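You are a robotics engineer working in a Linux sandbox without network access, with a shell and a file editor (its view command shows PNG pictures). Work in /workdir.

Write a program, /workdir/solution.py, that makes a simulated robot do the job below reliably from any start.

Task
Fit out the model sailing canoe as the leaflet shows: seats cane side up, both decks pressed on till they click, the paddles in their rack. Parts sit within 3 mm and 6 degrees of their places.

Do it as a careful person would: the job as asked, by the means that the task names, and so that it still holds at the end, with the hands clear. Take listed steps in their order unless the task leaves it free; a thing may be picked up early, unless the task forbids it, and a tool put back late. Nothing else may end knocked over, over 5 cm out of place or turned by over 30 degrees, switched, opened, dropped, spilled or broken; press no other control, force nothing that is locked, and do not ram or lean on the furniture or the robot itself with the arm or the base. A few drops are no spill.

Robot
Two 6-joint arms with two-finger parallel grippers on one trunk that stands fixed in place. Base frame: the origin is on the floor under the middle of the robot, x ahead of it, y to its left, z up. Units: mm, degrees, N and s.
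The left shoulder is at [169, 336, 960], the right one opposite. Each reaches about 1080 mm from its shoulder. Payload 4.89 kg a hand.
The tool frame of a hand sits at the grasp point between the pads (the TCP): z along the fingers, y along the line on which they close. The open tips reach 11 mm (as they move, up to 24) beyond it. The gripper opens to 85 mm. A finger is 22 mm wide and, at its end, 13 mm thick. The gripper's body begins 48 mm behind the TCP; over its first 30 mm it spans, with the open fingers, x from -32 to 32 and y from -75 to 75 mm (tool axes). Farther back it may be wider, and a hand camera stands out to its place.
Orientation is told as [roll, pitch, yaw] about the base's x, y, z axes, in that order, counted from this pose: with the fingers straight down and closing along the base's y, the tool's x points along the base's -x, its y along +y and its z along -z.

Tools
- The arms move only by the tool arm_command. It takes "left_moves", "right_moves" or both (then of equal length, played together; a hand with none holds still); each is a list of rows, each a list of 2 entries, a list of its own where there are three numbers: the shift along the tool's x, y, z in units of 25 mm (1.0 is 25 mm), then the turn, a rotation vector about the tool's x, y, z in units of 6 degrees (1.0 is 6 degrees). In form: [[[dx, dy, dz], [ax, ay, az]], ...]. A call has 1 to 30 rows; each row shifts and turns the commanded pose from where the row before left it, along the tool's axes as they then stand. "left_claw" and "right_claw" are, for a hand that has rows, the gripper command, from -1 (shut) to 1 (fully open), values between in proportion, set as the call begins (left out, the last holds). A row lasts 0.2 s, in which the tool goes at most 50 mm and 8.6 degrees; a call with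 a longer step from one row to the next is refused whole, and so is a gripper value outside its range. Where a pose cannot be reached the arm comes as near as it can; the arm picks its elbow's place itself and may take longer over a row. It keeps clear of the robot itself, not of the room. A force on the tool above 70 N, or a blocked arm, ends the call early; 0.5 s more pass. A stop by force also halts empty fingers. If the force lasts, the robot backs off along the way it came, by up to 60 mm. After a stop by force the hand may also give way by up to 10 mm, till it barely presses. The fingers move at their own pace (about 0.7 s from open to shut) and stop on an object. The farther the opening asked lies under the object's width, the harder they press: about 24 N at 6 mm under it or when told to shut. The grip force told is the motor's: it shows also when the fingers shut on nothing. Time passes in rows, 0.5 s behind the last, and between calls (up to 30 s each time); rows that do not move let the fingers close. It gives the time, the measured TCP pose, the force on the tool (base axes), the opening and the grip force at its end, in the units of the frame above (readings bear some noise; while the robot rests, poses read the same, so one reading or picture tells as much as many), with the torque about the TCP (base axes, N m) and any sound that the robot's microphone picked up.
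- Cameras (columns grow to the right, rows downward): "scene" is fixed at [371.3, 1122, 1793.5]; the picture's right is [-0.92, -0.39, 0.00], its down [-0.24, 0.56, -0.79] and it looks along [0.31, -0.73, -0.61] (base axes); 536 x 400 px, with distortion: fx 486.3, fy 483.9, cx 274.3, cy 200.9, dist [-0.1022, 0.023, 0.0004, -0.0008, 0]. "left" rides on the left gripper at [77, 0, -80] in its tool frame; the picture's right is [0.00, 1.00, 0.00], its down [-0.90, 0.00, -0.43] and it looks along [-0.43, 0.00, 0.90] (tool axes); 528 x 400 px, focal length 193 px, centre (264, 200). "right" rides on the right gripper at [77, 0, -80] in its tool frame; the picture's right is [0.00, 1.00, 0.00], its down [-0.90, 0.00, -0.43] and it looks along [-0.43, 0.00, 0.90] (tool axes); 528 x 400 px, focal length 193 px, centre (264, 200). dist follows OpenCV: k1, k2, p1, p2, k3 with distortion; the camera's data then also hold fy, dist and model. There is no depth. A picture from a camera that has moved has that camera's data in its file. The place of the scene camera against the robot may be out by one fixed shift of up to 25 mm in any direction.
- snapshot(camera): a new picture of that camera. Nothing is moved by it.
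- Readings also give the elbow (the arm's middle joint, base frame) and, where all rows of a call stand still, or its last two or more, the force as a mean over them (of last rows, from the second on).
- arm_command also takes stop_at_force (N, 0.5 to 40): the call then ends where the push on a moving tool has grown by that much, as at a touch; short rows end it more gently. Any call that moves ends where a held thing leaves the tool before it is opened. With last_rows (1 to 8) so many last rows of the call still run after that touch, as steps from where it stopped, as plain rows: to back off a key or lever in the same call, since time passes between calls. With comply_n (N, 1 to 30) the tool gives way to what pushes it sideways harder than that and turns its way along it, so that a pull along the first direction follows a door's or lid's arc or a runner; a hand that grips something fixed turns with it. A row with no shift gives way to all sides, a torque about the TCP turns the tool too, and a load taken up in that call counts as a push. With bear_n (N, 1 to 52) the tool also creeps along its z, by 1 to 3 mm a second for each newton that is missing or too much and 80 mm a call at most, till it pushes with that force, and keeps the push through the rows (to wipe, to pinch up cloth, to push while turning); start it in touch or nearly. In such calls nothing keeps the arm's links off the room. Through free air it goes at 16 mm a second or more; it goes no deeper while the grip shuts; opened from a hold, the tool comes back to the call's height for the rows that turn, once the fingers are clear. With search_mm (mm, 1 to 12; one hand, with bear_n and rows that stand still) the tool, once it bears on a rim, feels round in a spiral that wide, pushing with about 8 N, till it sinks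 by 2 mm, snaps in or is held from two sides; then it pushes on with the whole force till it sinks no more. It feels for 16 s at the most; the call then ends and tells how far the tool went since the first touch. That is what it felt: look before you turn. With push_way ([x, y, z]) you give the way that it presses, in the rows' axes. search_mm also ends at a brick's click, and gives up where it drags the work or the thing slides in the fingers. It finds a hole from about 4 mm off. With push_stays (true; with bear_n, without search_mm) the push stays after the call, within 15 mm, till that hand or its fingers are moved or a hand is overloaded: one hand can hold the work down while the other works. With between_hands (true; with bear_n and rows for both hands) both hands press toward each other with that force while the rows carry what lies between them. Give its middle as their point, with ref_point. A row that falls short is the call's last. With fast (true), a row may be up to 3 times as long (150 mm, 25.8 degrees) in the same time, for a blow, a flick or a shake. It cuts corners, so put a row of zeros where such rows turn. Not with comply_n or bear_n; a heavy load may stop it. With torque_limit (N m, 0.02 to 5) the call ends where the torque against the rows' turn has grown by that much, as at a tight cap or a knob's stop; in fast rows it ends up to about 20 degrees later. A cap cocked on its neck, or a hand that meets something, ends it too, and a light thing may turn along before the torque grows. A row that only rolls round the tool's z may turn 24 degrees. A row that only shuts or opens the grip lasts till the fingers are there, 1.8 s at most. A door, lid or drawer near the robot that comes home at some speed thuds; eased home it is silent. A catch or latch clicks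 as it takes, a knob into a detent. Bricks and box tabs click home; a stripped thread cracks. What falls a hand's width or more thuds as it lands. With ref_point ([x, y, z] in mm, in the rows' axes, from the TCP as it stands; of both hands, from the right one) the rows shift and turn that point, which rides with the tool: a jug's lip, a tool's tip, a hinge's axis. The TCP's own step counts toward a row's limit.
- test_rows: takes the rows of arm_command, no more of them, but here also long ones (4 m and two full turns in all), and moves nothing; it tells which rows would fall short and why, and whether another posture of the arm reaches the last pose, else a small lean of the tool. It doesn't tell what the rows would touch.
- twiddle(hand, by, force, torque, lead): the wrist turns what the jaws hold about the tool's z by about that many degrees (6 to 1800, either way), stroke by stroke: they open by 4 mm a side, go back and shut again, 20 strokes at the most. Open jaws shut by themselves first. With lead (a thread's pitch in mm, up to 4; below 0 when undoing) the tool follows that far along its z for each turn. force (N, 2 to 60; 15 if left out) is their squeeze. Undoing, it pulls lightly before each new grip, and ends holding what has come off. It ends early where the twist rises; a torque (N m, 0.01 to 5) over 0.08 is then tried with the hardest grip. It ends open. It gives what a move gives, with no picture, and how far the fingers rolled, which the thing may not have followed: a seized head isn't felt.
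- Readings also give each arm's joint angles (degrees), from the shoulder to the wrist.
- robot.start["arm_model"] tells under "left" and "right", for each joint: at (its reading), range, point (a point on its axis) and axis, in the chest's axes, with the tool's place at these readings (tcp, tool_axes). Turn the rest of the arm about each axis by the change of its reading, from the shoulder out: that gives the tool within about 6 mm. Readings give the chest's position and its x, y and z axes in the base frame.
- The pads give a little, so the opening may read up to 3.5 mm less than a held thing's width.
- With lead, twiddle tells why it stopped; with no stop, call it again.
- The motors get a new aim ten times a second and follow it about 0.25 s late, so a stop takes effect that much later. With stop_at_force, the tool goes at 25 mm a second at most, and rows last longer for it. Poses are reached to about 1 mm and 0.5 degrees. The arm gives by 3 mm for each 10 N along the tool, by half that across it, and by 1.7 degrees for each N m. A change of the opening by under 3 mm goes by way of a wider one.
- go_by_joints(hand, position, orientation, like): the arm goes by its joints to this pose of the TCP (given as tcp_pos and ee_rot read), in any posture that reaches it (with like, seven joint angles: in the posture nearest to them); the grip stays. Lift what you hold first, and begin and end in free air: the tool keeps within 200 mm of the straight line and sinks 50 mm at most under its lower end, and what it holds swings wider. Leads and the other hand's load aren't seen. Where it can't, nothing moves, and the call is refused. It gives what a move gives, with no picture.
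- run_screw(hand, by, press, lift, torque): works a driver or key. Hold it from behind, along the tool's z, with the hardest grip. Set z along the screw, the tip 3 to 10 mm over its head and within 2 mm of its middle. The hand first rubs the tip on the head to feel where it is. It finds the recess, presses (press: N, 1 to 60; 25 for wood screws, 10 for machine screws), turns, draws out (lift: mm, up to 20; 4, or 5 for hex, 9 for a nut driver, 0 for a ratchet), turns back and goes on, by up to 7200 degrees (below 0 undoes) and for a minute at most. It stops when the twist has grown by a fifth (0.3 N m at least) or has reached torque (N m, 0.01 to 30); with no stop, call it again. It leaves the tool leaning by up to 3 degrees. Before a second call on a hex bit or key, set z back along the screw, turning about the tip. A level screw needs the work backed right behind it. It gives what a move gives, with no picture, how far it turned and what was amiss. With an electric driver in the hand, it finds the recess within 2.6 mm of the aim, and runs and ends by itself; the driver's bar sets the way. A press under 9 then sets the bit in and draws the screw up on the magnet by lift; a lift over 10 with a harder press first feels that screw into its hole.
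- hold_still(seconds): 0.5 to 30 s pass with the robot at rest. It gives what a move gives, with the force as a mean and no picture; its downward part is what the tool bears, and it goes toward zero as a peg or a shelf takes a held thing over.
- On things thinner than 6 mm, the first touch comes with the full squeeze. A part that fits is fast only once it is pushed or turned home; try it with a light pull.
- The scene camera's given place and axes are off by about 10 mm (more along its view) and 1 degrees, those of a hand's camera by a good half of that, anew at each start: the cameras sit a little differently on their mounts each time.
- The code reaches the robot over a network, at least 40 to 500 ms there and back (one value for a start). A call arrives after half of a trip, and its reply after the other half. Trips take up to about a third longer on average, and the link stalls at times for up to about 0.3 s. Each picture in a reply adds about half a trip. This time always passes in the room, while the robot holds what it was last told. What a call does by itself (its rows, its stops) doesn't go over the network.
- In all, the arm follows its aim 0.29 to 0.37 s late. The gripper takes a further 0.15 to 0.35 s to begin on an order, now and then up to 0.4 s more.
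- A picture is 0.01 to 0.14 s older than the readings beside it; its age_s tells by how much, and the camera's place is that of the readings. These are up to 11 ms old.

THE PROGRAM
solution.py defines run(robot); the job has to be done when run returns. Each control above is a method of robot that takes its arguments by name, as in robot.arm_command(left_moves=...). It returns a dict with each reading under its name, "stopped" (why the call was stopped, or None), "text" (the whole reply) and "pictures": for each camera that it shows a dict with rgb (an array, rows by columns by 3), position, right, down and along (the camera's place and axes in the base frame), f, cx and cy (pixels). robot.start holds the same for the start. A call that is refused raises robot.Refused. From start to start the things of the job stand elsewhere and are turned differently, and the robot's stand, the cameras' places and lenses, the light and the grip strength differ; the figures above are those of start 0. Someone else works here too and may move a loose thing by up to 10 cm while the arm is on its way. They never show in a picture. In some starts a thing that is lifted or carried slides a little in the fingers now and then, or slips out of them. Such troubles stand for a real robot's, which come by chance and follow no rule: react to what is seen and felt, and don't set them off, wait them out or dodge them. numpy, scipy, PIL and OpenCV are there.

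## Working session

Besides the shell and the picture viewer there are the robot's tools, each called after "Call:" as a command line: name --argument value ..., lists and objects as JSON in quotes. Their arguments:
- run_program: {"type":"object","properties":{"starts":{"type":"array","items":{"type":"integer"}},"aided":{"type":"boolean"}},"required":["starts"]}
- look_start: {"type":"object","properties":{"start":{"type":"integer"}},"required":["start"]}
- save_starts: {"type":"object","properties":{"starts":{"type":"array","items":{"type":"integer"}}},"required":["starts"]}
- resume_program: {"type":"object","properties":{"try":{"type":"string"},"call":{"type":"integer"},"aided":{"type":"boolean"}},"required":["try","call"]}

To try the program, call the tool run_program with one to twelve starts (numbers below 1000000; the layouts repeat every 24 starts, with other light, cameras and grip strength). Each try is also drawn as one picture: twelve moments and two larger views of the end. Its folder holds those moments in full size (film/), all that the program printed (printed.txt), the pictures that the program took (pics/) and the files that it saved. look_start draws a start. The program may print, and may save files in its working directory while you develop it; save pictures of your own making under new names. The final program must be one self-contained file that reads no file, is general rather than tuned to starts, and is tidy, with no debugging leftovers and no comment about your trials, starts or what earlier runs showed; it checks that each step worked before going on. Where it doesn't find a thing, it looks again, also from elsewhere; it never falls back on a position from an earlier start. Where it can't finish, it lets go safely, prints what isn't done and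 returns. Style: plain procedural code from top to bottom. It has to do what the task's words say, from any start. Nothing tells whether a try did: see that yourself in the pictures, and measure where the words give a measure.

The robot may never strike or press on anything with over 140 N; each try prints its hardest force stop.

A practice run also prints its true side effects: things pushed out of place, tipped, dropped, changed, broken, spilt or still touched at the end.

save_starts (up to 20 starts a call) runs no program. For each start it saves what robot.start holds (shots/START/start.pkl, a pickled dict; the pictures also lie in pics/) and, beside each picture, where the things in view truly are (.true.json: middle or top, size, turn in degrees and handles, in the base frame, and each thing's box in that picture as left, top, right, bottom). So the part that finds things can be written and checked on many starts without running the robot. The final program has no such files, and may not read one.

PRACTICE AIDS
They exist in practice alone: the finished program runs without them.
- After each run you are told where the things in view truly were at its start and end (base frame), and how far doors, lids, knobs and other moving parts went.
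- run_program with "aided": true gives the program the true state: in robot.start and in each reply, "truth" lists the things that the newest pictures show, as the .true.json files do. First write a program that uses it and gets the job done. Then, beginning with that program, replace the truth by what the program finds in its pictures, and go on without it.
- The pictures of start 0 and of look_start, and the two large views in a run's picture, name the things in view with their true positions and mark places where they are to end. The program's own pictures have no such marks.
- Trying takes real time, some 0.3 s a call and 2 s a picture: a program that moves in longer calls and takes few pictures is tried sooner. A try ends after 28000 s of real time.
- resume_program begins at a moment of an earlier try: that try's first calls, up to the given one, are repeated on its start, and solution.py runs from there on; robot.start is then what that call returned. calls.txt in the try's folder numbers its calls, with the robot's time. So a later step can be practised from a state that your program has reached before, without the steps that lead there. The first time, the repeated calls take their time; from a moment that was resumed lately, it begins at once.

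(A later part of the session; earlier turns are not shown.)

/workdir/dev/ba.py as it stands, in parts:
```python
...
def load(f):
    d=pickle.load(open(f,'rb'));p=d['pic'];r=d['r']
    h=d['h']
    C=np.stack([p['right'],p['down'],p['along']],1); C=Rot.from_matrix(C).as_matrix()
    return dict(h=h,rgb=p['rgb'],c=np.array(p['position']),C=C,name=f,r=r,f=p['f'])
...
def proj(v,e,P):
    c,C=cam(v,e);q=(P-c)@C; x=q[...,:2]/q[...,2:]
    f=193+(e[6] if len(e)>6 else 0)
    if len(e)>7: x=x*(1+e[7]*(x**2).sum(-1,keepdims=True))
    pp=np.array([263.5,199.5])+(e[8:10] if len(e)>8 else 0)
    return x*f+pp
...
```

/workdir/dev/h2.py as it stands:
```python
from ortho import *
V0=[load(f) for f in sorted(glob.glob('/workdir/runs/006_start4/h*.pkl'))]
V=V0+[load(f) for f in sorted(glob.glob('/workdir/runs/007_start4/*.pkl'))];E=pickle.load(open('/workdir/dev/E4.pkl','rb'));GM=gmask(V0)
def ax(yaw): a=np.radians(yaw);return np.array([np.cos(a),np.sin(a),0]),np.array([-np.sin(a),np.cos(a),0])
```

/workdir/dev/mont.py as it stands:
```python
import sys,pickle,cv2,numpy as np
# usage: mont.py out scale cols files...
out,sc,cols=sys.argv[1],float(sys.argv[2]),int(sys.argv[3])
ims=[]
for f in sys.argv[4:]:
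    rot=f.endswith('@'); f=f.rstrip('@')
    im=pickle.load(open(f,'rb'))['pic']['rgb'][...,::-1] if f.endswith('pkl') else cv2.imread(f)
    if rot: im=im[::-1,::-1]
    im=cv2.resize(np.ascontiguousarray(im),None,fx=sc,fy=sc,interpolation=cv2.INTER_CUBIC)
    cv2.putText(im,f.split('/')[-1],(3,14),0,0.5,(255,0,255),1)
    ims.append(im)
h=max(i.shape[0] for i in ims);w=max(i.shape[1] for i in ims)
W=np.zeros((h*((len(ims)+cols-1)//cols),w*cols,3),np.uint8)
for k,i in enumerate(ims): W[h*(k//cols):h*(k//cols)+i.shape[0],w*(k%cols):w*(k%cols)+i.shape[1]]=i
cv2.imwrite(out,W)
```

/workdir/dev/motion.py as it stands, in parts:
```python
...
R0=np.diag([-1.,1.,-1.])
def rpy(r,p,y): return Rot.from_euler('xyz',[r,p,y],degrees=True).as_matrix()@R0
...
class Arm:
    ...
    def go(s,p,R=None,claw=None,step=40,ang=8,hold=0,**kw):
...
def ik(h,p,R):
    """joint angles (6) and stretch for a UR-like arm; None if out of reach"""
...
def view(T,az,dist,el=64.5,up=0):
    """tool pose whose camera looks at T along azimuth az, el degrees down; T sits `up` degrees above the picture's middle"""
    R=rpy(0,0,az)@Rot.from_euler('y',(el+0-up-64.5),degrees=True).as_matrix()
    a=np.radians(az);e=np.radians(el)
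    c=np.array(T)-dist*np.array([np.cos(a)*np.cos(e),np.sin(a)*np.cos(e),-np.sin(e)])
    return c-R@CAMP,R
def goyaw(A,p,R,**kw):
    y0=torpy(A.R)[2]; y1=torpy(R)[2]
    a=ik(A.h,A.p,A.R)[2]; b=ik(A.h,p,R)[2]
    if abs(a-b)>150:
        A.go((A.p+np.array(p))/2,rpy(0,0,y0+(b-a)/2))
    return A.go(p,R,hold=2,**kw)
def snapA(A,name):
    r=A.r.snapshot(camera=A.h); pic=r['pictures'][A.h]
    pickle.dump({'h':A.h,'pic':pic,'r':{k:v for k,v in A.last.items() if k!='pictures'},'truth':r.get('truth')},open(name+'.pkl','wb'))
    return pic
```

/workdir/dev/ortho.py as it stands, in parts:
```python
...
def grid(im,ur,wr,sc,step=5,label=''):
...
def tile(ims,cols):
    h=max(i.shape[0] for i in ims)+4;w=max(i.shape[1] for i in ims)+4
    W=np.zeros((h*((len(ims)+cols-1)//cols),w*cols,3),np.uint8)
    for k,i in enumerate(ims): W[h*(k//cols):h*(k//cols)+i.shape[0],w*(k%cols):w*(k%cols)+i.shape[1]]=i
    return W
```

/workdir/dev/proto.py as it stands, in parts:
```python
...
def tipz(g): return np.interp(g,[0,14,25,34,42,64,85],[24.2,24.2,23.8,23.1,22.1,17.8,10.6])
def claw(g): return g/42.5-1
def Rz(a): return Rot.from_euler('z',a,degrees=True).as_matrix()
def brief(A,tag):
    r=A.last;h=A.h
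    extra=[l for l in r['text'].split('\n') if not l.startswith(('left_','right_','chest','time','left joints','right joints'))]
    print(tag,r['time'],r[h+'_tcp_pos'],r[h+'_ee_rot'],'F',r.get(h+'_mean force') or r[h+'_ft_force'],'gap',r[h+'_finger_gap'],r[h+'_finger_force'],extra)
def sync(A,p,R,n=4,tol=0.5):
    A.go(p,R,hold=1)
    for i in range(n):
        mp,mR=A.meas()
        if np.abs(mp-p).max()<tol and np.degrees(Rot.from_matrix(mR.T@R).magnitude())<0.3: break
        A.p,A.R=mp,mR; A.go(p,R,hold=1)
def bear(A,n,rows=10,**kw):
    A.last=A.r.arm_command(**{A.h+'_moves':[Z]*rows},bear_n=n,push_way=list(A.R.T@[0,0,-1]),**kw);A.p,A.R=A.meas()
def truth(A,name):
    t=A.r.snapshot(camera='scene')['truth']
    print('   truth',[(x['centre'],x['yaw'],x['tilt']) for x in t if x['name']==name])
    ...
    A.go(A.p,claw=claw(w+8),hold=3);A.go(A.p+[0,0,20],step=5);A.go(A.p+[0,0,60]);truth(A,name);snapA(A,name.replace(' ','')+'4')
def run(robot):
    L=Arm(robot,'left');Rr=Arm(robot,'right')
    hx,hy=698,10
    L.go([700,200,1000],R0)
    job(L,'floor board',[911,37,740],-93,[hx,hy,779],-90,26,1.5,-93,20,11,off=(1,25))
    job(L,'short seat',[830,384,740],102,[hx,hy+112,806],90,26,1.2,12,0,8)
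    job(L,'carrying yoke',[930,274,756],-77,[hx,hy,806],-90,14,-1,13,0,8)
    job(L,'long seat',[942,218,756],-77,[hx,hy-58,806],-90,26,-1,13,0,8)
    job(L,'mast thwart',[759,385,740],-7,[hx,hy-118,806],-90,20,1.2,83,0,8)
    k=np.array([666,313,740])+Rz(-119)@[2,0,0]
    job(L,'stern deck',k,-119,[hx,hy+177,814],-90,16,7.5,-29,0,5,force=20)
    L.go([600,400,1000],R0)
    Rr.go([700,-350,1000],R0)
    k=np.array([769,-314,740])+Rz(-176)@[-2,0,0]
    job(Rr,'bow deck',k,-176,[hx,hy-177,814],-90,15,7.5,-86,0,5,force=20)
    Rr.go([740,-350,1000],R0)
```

View /workdir/pics/m.png

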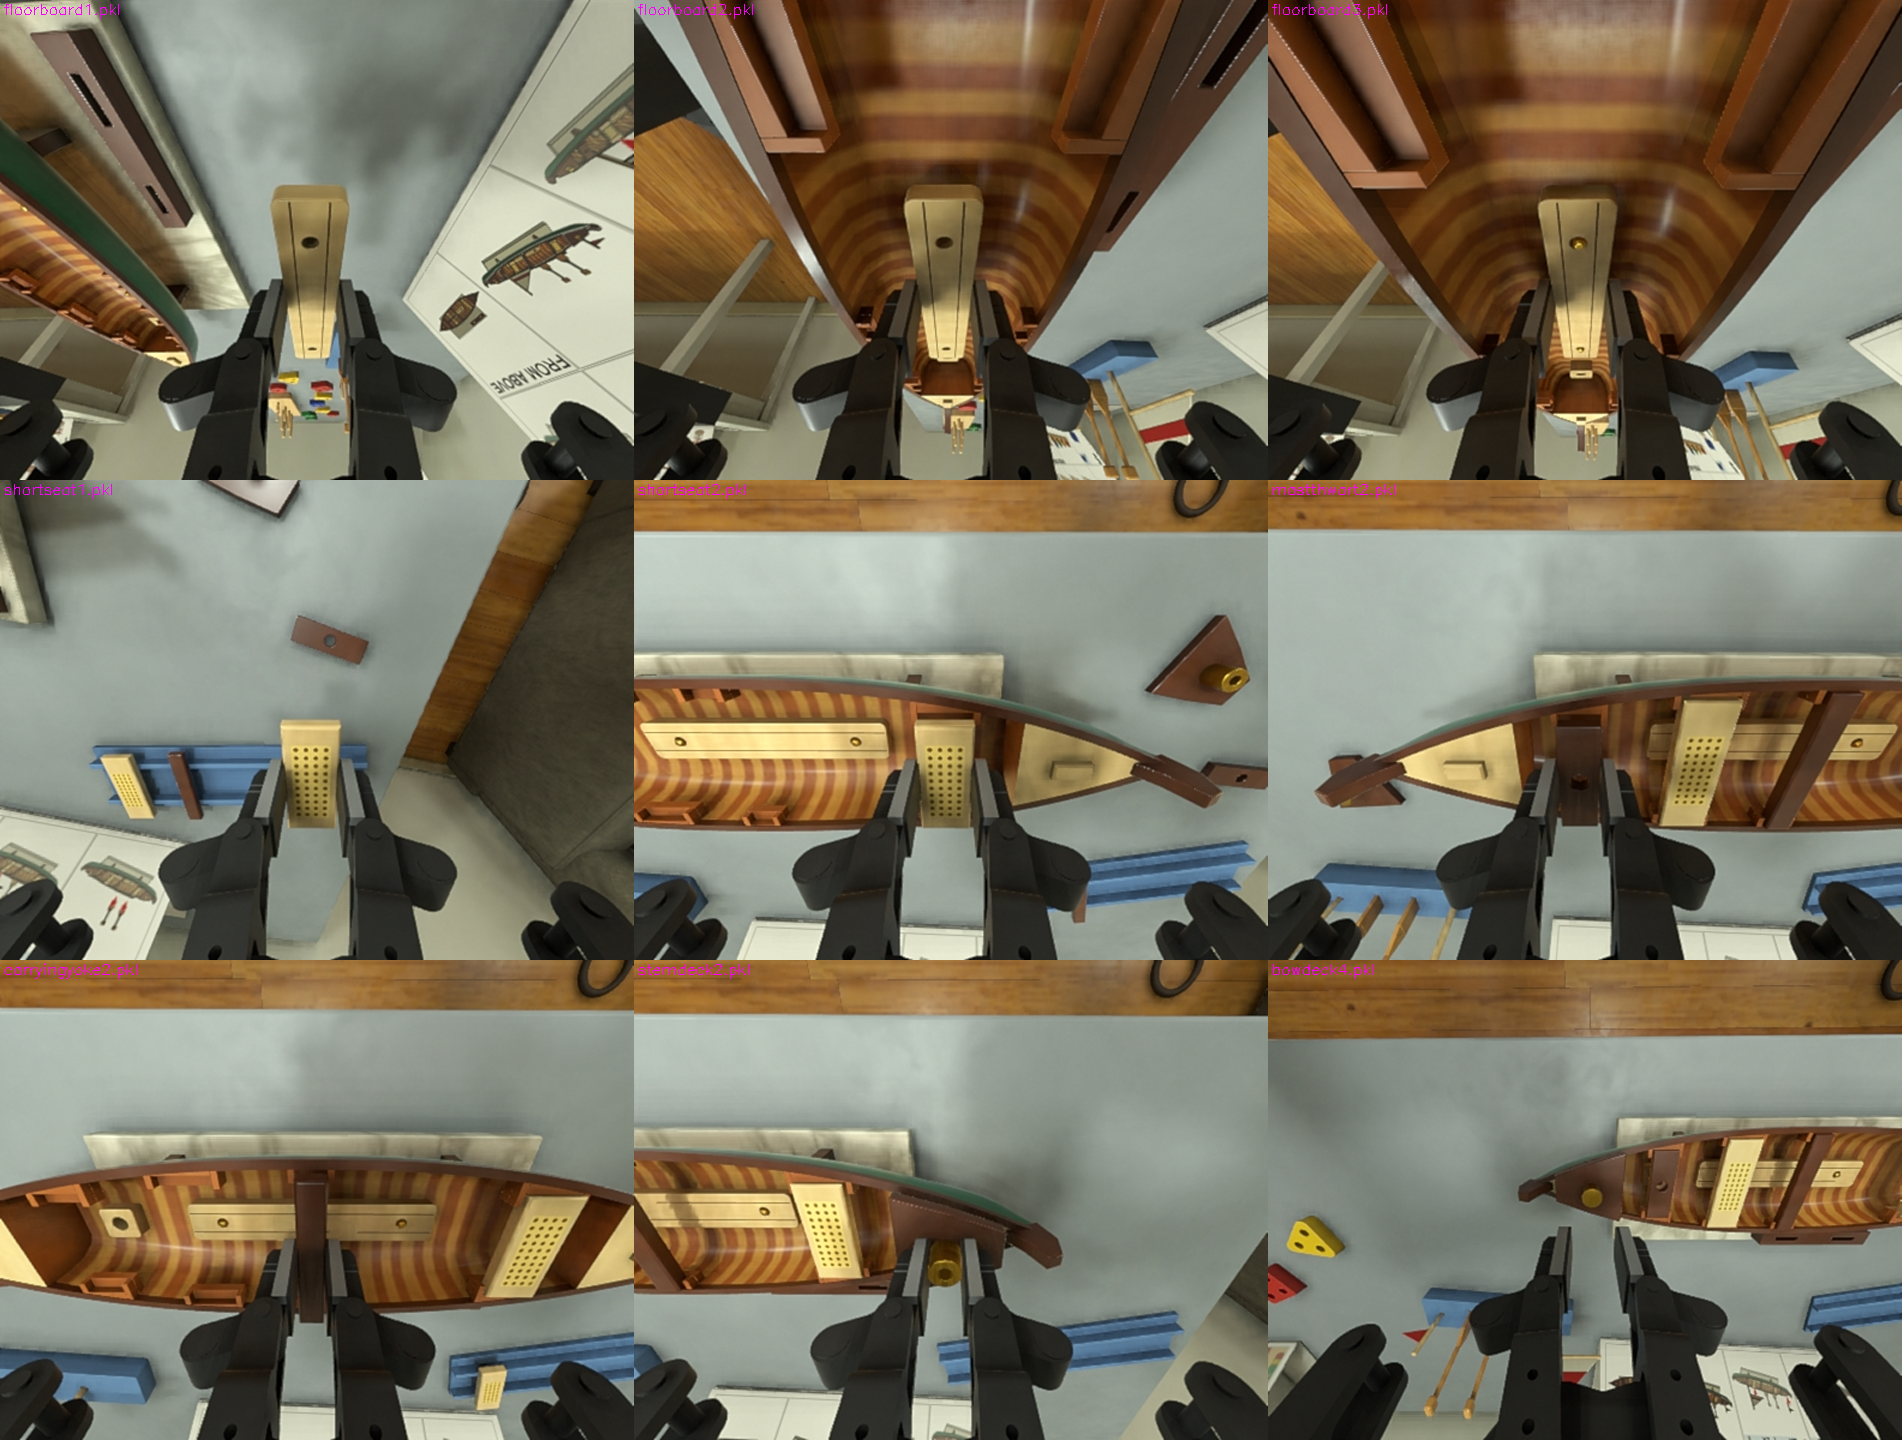

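```bash
cd /workdir/dev; cat > t.py <<'E'
from h2 import *
def one(v,O,U,Wd,ur,wr,sc,g=1):
    us=np.arange(ur[0],ur[1],1/sc)+.5/sc;ws=np.arange(wr[0],wr[1],1/sc)+.5/sc
    P=np.array(O)+us[None,:,None]*U+ws[:,None,None]*np.array(Wd)
    uv=proj(v,E[v['h']],P).astype(np.float32)
    im=cv2.remap(v['rgb'],uv[...,0],uv[...,1],cv2.INTER_CUBIC)
    return grid(255*(im/255.)**g,ur,wr,sc,10,v['name'][-7:])
ims=[]
for n in (0,2,4):
    v=load(f'/workdir/runs/008_start4/gr{n}.pkl');r=v['r'];R=rpy(*r['left_ee_rot'])
    ims.append(one(v,r['left_tcp_pos'],R[:,1] if n<4 else R[:,0],R[:,2],(-100,105),(-200,35),3,0.6))
a=tile(ims,3)
g={v['name'][-7:-4]:v for v in V}
U,W=ax(-96);ims=[]
for k in ('q28','q27','q31','q25'):
    for u in (39,):
        ims.append(one(g[k],np.array([936,-304,740])+U*u,W,(0,0,-1)+U*np.array(-0.035),(-30,30),(-145,-10),4))
b=tile(ims,4)
cv2.imwrite('/workdir/pics/m.png',np.vstack([a,np.pad(b,((0,0),(0,a.shape[1]-b.shape[1]),(0,0)))]))
E
time python3 t.py
```

```text
real	0m3.005s
user	0m2.468s
sys	0m0.540s
```

View /workdir/pics/m.png

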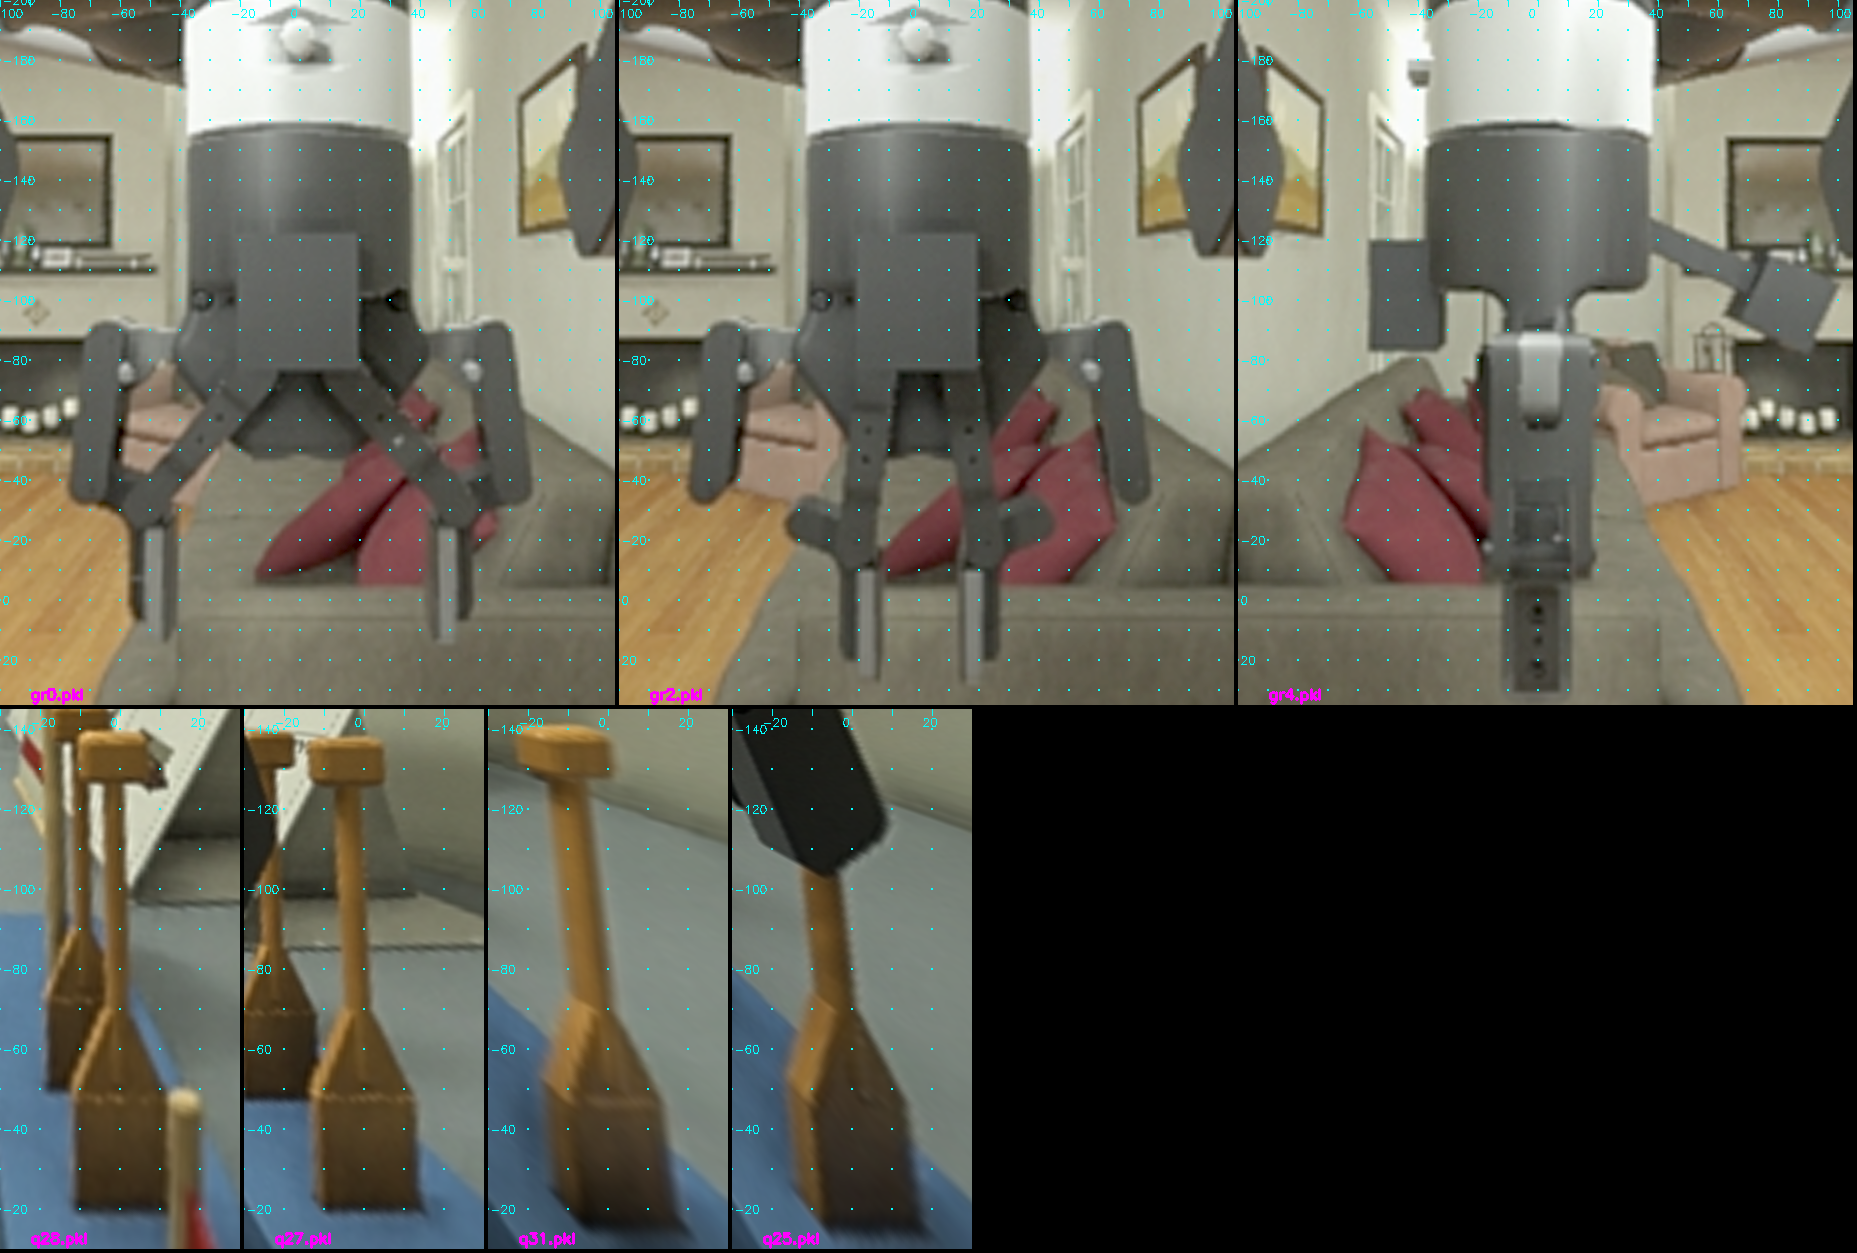

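```bash
cd /workdir; python3 - <<'E'
s=open('dev/proto.py').read()
s=s[:s.index('def run(robot)')]+'''
def tall(A,name,foot,Rp,foot2,Rp2,w,ztip,gyaw,tilt,rim,op=12):
    """grasp given in the part frame; ztip: height of the finger tips above the foot"""
    G=rpy(0,-tilt,gyaw); g=np.array([0,0,ztip])-G@[0,0,tipz(w)]
    p,R=foot+Rp@g,Rp@G;p2,R2=foot2+Rp2@g,Rp2@G
    print('==',name,ik(A.h,p,R),ik(A.h,p2,R2))
    A.go([A.p[0],A.p[1],1030]);goyaw(A,[p[0]-60,p[1],1010],R,claw=claw(w+op));sync(A,p+[0,0,30],R)
    A.go(p,R,step=3,stop_at_force=4);sync(A,p,R,2);brief(A,'at')
    A.go(p,R,claw=-1,hold=3);brief(A,'shut');snapA(A,name+'0')
    A.go(p+Rp[:,2]*25,R,step=3);brief(A,'out');A.go(p+[-20,0,90],R);snapA(A,name+'1');brief(A,'lifted')
    goyaw(A,p2+[0,0,110],R2)
    sync(A,p2+[0,0,rim+3],R2);snapA(A,name+'2');brief(A,'over');print('   goal',np.round(p2,1))
    bear(A,3,25);brief(A,'bear')
    if A.p[2]>p2[2]+rim-3:
        snapA(A,name+'2b');bear(A,4,5,search_mm=3);brief(A,'search')
    bear(A,3,25);brief(A,'bear')
    snapA(A,name+'3')
    A.go(A.p,claw=claw(w+10),hold=3);A.go(A.p+[0,0,25],step=5);A.go(A.p+[0,0,40]);truth(A,name.strip('ab') if name[0]=='p' and name[1]=='a' else name);snapA(A,name+'4')
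def run(robot):
    A=Arm(robot,'right')
    hx,hy=698,10
    B=Rz(-96);c=np.array([936,-304,740.])
    def Ry(a): return Rot.from_euler('y',a,degrees=True).as_matrix()
    tall(A,'paddleb',c+B@[41.3,0,6],B@Ry(-2.1),np.array([hx+82,hy+112,758.]),Rz(-180),18,120,180,10,18)
    tall(A,'paddlea',c+B@[0.3,0,6],B@Ry(-2.1),np.array([hx+82,hy+48,758.]),Rz(-180),18,120,180,0,18)
    tall(A,'mast',c+B@[-44,0,6],B@Ry(-3.6),np.array([hx,hy-118,780.]),Rz(-90),8,173,90,0,37)
    tall(A,'pennant',c+B@[85,0,6],B@Ry(2.3),np.array([hx,hy+177,824.]),Rz(90),6,62,-45,10,14)
    A.go([700,-100,1050],R0)
    for az in (0,60):
        goyaw(A,*view([700,-20,830],az,260,45));snapA(A,'end%d'%az)
'''
open('dev/proto2.py','w').write(s)
E
cat dev/motion.py dev/proto2.py > solution.py
```

```text
(no output)
```

Call:
resume_program --try "011_start4" --call 203 --aided true

```text
start 4: the program ran to its end; ended at 524 s after 126 calls; force stops 0; side effects: none; picture: runs/012_start4/film.png
truly, at the start (base frame, mm): short seat middle [830.0, 384.0, 744.0], turned 102.0 degrees; carrying yoke middle [930.0, 274.0, 760.0], turned -77.0 degrees; long seat middle [942.0, 218.0, 760.0], turned -77.0 degrees; mast thwart middle [759.0, 385.0, 744.0], turned -7.0 degrees; floor board middle [911.0, 37.0, 744.0], turned -93.0 degrees; mast middle [947.0, -204.0, 838.0], turned -96.0 degrees; pennant middle [925.0, -405.0, 783.0], turned 84.0 degrees; paddle middle [936.0, -302.0, 811.0], turned -6.0 degrees; paddle middle [932.0, -343.0, 811.0], turned -6.0 degrees; bow deck middle [769.0, -314.0, 752.0], turned -176.0 degrees; stern deck middle [666.0, 313.0, 752.0], turned -119.0 degrees; canoe hull middle [722.0, 10.0, 789.0], turned -90.0 degrees
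truly, at the end (base frame, mm): short seat middle [698.0, 122.0, 813.0], turned 91.0 degrees; carrying yoke middle [704.0, 10.0, 802.0], turned -91.0 degrees; long seat middle [698.0, -48.0, 813.0], turned -90.0 degrees; mast thwart middle [761.0, 384.0, 744.0], turned -6.0 degrees; floor board middle [698.0, 10.0, 784.0], turned -90.0 degrees; mast middle [773.0, -46.0, 791.0], turned -29.0 degrees; pennant middle [835.0, -342.0, 742.0], turned -103.0 degrees; paddle middle [777.0, 58.0, 826.0], turned -90.0 degrees; paddle middle [777.0, 122.0, 826.0], turned -90.0 degrees; bow deck middle [698.0, -169.0, 826.0], turned -90.0 degrees; stern deck middle [698.0, 189.0, 827.0], turned -88.0 degrees; canoe hull middle [723.0, 10.0, 789.0], turned -90.0 degrees; parts rest middle [920.0, 318.0, 748.0], turned -77.0 degrees; parts block middle [936.0, -304.0, 751.0], turned -96.0 degrees
e [ 942.05763909 -246.36541397  967.76153906] [ 935.8 -249.   953. ]
out 443.9 [935.8, -249.0, 953.0] [-3.2, -0.9, -5.8] F [-0.8, -0.2, 0.1] gap 7.8 24.9 ['right hand out of reach, approached as far as the arm can: row 4 (row 4: joint 3 at its end (1 is at the shoulder); short by 4.0 mm and 0.0 degrees)']
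stopped None [ 921.89355418 -247.92657764 1032.81087085] [ 931.1 -249.3  969.6]
lifted 444.8 [931.1, -249.3, 969.6] [-3.7, -1.1, -5.8] F [0.8, 0.7, 0.5] gap 7.8 24.8 ['right hand out of reach, approached as far as the arm can: row 1 (row 1: joint 3 at its end (1 is at the shoulder); short by 9.0 mm and 0.0 degrees)']
over 450.3 [697.8, -108.4, 1017.0] [0.2, 0.1, 0.2] F [0.7, 0.2, -0.5] gap 7.8 24.6 []
   goal [ 698.  -108.   977.2]
bear 456.1 [697.5, -108.4, 987.0] [0.2, 0.1, 0.2] F [0.06, 0.07, 0.11] gap 7.8 24.7 []
bear 461.9 [697.4, -108.4, 987.0] [0.2, 0.1, 0.2] F [-0.02, 0.08, 2.62] gap 7.8 24.8 []
   truth [([773.0, -46.0, 791.0], -29.0, 99)]
== pennant (np.float64(803.2692233756012), np.float64(-5.513159092899646), np.float64(-135.6378380577893)) (np.float64(744.9602389759655), np.float64(34.253362517688345), np.float64(10.587090351846365))
at 485.1 [929.8, -390.0, 831.4] [-1.5, -8.3, -140.8] F [1.0, 0.0, -0.3] gap 17.7 0.1 []
shut 487.1 [929.7, -389.9, 831.4] [-1.6, -8.2, -140.4] F [-0.16, 0.42, -0.01] gap 6.0 23.2 []
out 489.7 [930.2, -391.1, 856.7] [-1.5, -8.3, -140.5] F [-0.2, 0.4, -0.9] gap 6.0 23.1 []
lifted 490.9 [911.0, -389.9, 922.2] [-1.5, -8.2, -140.5] F [0.0, 0.1, 0.2] gap 6.0 23.5 []
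stopped None [ 695.02853514  184.02853514 1019.83234762] [ 868.4 -275.3  940.4]
stopped None [695.02853514 184.02853514 926.83234762] [ 868.1 -274.4  940.4]
stopped None [695.02853514 184.02853514 926.83234762] [ 866.9 -274.   940.4]
stopped None [695.02853514 184.02853514 926.83234762] [ 866.3 -272.4  940.1]
stopped None [695.02853514 184.02853514 926.83234762] [ 866.1 -271.5  940.3]
stopped None [695.02853514 184.02853514 926.83234762] [ 864.5 -270.7  939.8]
over 497.6 [864.5, -270.7, 939.8] [-3.7, -8.8, -174.7] F [-0.5, -0.5, -0.8] gap 6.0 23.4 ['right hand out of reach, approached as far as the arm can: row 1 (row 1: joint 6 at its end (1 is at the shoulder); short by 28.0 mm and 8.0 degrees)']
   goal [695.  184.  909.8]
bear 503.4 [864.6, -270.5, 908.4] [-3.7, -8.8, -174.7] F [0.22, -0.01, -0.06] gap 6.0 23.2 []
bear 509.2 [864.5, -270.5, 876.6] [-3.7, -8.8, -174.7] F [0.2, 0.01, -0.18] gap 6.0 23.3 []
   truth [([835.0, -342.0, 742.0], -103.0, 90)]
```

```bash
cd /workdir; cat runs/012_start4/printed.txt | sed 's/np.float64//g' | cut -c1-260 | head -28; d=runs/012_start4; python3 dev/mont.py pics/m.png 1.2 3 $d/paddleb0.pkl $d/paddleb1.pkl $d/paddleb2.pkl $d/paddleb4.pkl $d/mast0.pkl $d/mast2.pkl $d/mast3.pkl $d/pennant1.pkl $d/end0.pkl
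```

```text
== paddleb ((777.6790483188352), (-6.035952013631246), (90.03629648668156)) ((773.2285797926062), (29.898453581763093), (-29.52089092673716))
at 342.4 [932.5, -344.3, 890.0] [0.4, -8.0, 84.1] F [0.4, -0.3, 0.2] gap 30.1 0.1 []
shut 344.5 [932.5, -344.3, 890.1] [0.4, -8.0, 84.1] F [-0.24, -0.25, 0.26] gap 18.0 24.4 []
out 347.2 [932.9, -343.2, 914.0] [0.4, -8.0, 84.1] F [0.2, 0.9, 0.5] gap 18.0 24.7 []
lifted 348.4 [913.1, -345.8, 980.1] [0.4, -8.0, 84.1] F [0.2, -0.6, -0.4] gap 18.0 24.6 []
over 358.4 [776.6, 121.9, 921.6] [0.1, -10.2, 0.3] F [-0.1, 0.0, -0.6] gap 18.0 25.0 []
   goal [775.8 122.  901.7]
bear 364.3 [775.8, 121.7, 904.9] [0.0, -10.2, 0.3] F [-0.21, 0.0, 1.26] gap 18.0 25.3 []
bear 370.1 [775.9, 121.8, 904.9] [0.0, -10.2, 0.3] F [-0.17, -0.12, 2.87] gap 18.0 24.7 []
   truth [([936.0, -301.0, 811.0], -6.0, 3), ([777.0, 122.0, 826.0], -90.0, 3)]
== paddlea ((795.6609950527128), (-0.2762708434840492), (84.27244973461308)) ((775.9184976542575), (24.65991237787452), (-24.65991237787452))
at 392.2 [936.7, -298.7, 889.6] [0.1, 2.2, 83.6] F [0.0, 0.1, 0.5] gap 29.9 0.2 []
shut 394.4 [936.7, -298.8, 889.7] [0.1, 2.3, 83.6] F [-0.12, -0.06, 0.11] gap 17.9 25.0 []
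out 397.0 [936.2, -298.5, 914.1] [0.1, 2.2, 83.6] F [-0.6, -0.2, -0.8] gap 17.9 25.4 []
lifted 398.2 [915.7, -298.3, 978.6] [0.2, 2.2, 83.6] F [-0.5, -0.9, 0.0] gap 17.9 24.8 []
over 407.8 [779.5, 58.5, 922.8] [-0.4, -0.2, -0.1] F [-0.4, -0.3, -0.1] gap 17.9 25.2 []
   goal [780.   58.  902.1]
bear 413.7 [779.9, 58.6, 904.5] [-0.3, -0.2, -0.1] F [-0.19, -0.09, 1.26] gap 17.9 24.8 []
bear 419.4 [779.8, 58.6, 904.5] [-0.3, -0.2, -0.2] F [-0.24, -0.1, 2.85] gap 17.9 25.5 []
   truth [([777.0, 58.0, 826.0], -90.0, 3), ([777.0, 122.0, 826.0], -90.0, 3)]
== mast ((824.500210476177), (3.4295056124665546), (-9.44781357659613)) ((651.2505551379471), (15.184264462514058), (-15.184264462514058))
stopped None [ 941.89355418 -247.92657764  972.81087085] [ 922.3 -247.6  981.7]
stopped None [ 941.89355418 -247.92657764  972.81087085] [ 923.8 -248.2  980.1]
stopped None [ 941.89355418 -247.92657764  972.81087085] [ 924.8 -247.5  978.8]
stopped None [ 941.89355418 -247.92657764  972.81087085] [ 925.7 -248.   978.1]
stopped None [ 941.89355418 -247.92657764  972.81087085] [ 927.  -248.8  977.5]
at 440.2 [936.4, -248.6, 943.8] [-3.5, -0.5, -5.8] F [-0.2, 0.4, 0.0] gap 20.3 0.1 ['right hand out of reach, approached as far as the arm can: row 1 (row 1: joint 3 at its end (1 is at the shoulder); short by 5.0 mm and 1.0 degrees)']
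shut 442.2 [936.4, -248.7, 943.8] [-3.4, -0.5, -5.8] F [-0.06, 0.02, 0.22] gap 7.8 24.8 []
```

View /workdir/pics/m.png

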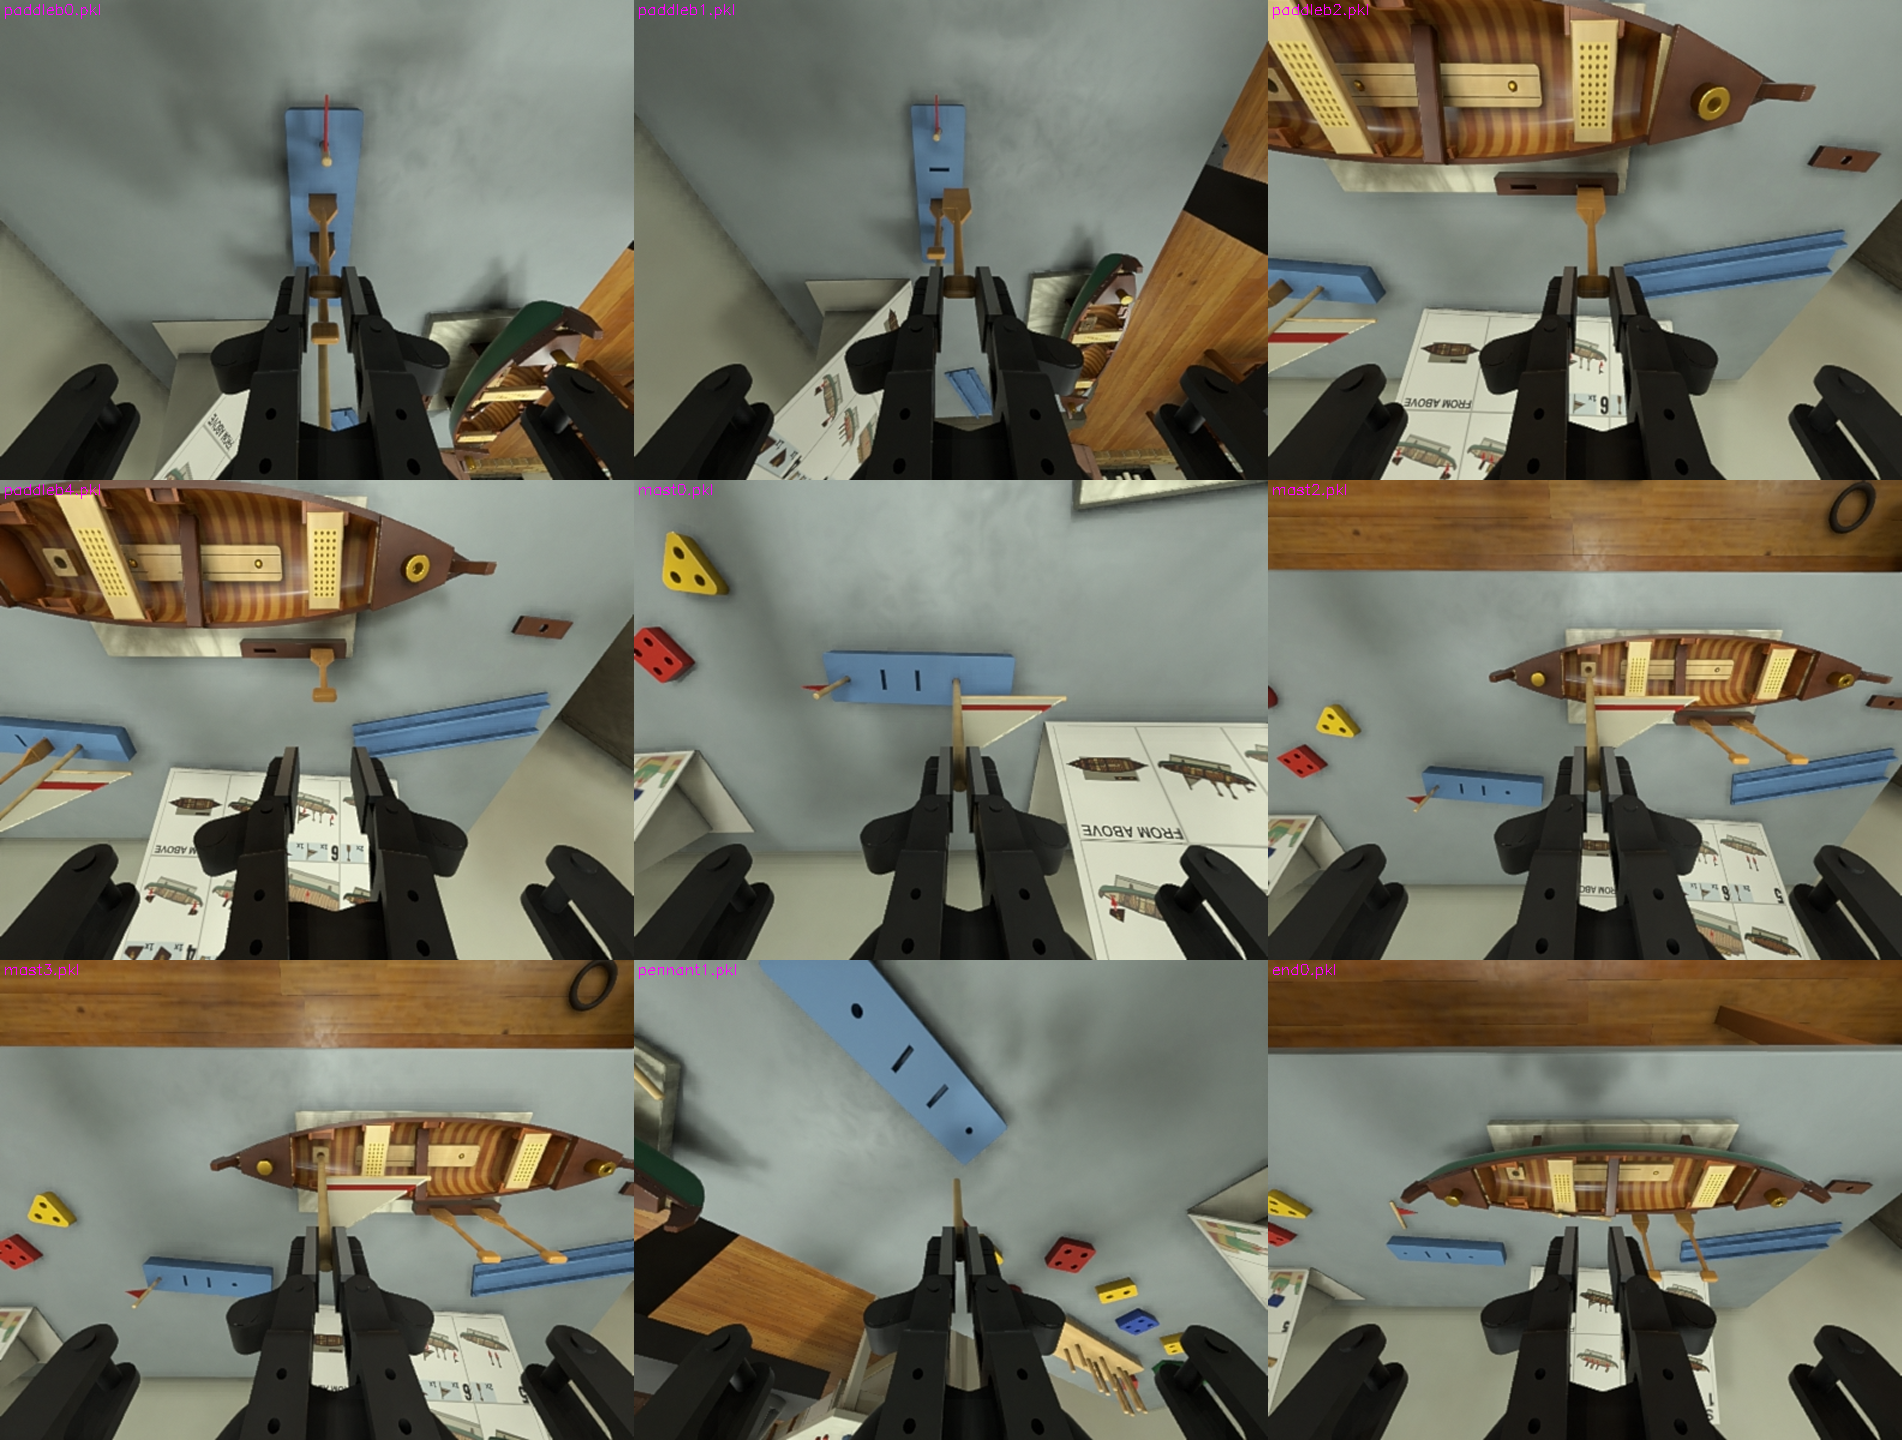

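```bash
cd /workdir; cat dev/motion.py > solution.py; cat >> solution.py <<'E'
def run(robot):
    L=Arm(robot,'left');Rr=Arm(robot,'right')
    allt={}
    def sn(A,name):
        snapA(A,name)
        for t in pickle.load(open(name+'.pkl','rb'))['truth']: allt[t['name']+str(t['centre'][1] if t['name']=='paddle' else '')]=t
    for A,s in ((Rr,-1),(L,1)):
        A.go([400,600*s,1080],R0)
    for A,s in ((L,1),(Rr,-1)):
        for i,(x,y) in enumerate(((860,440),(840,220),(770,20))):
            A.go([x,y*s,1030],rpy(0,-12,0),hold=1); sn(A,'s%s%d'%(A.h[0],i))
        hy=allt['canoe hull']['centre'][1]
        for i,(dx,dy,z,r,p,yaw) in enumerate(((-20,100,905,0,-30,0),(0,120,890,0,0,80),(0,110,890,0,0,0),(0,130,905,0,-25,-90),(0,110,890,0,0,-175))):
            P=[698+dx,hy+dy*s,z];R=rpy(r,p,yaw*s);k=ik(A.h,P,R)
            if k[0]>812: print('far',i,k)
            goyaw(A,P,R); sn(A,'c%s%d'%(A.h[0],i))
        goyaw(A,[600,hy+150*s,1030],rpy(0,0,-80*s))
        A.go([400,600*s,1080],R0)
    pickle.dump(allt,open('truth.pk','wb'))
E
```

```text
(no output)
```

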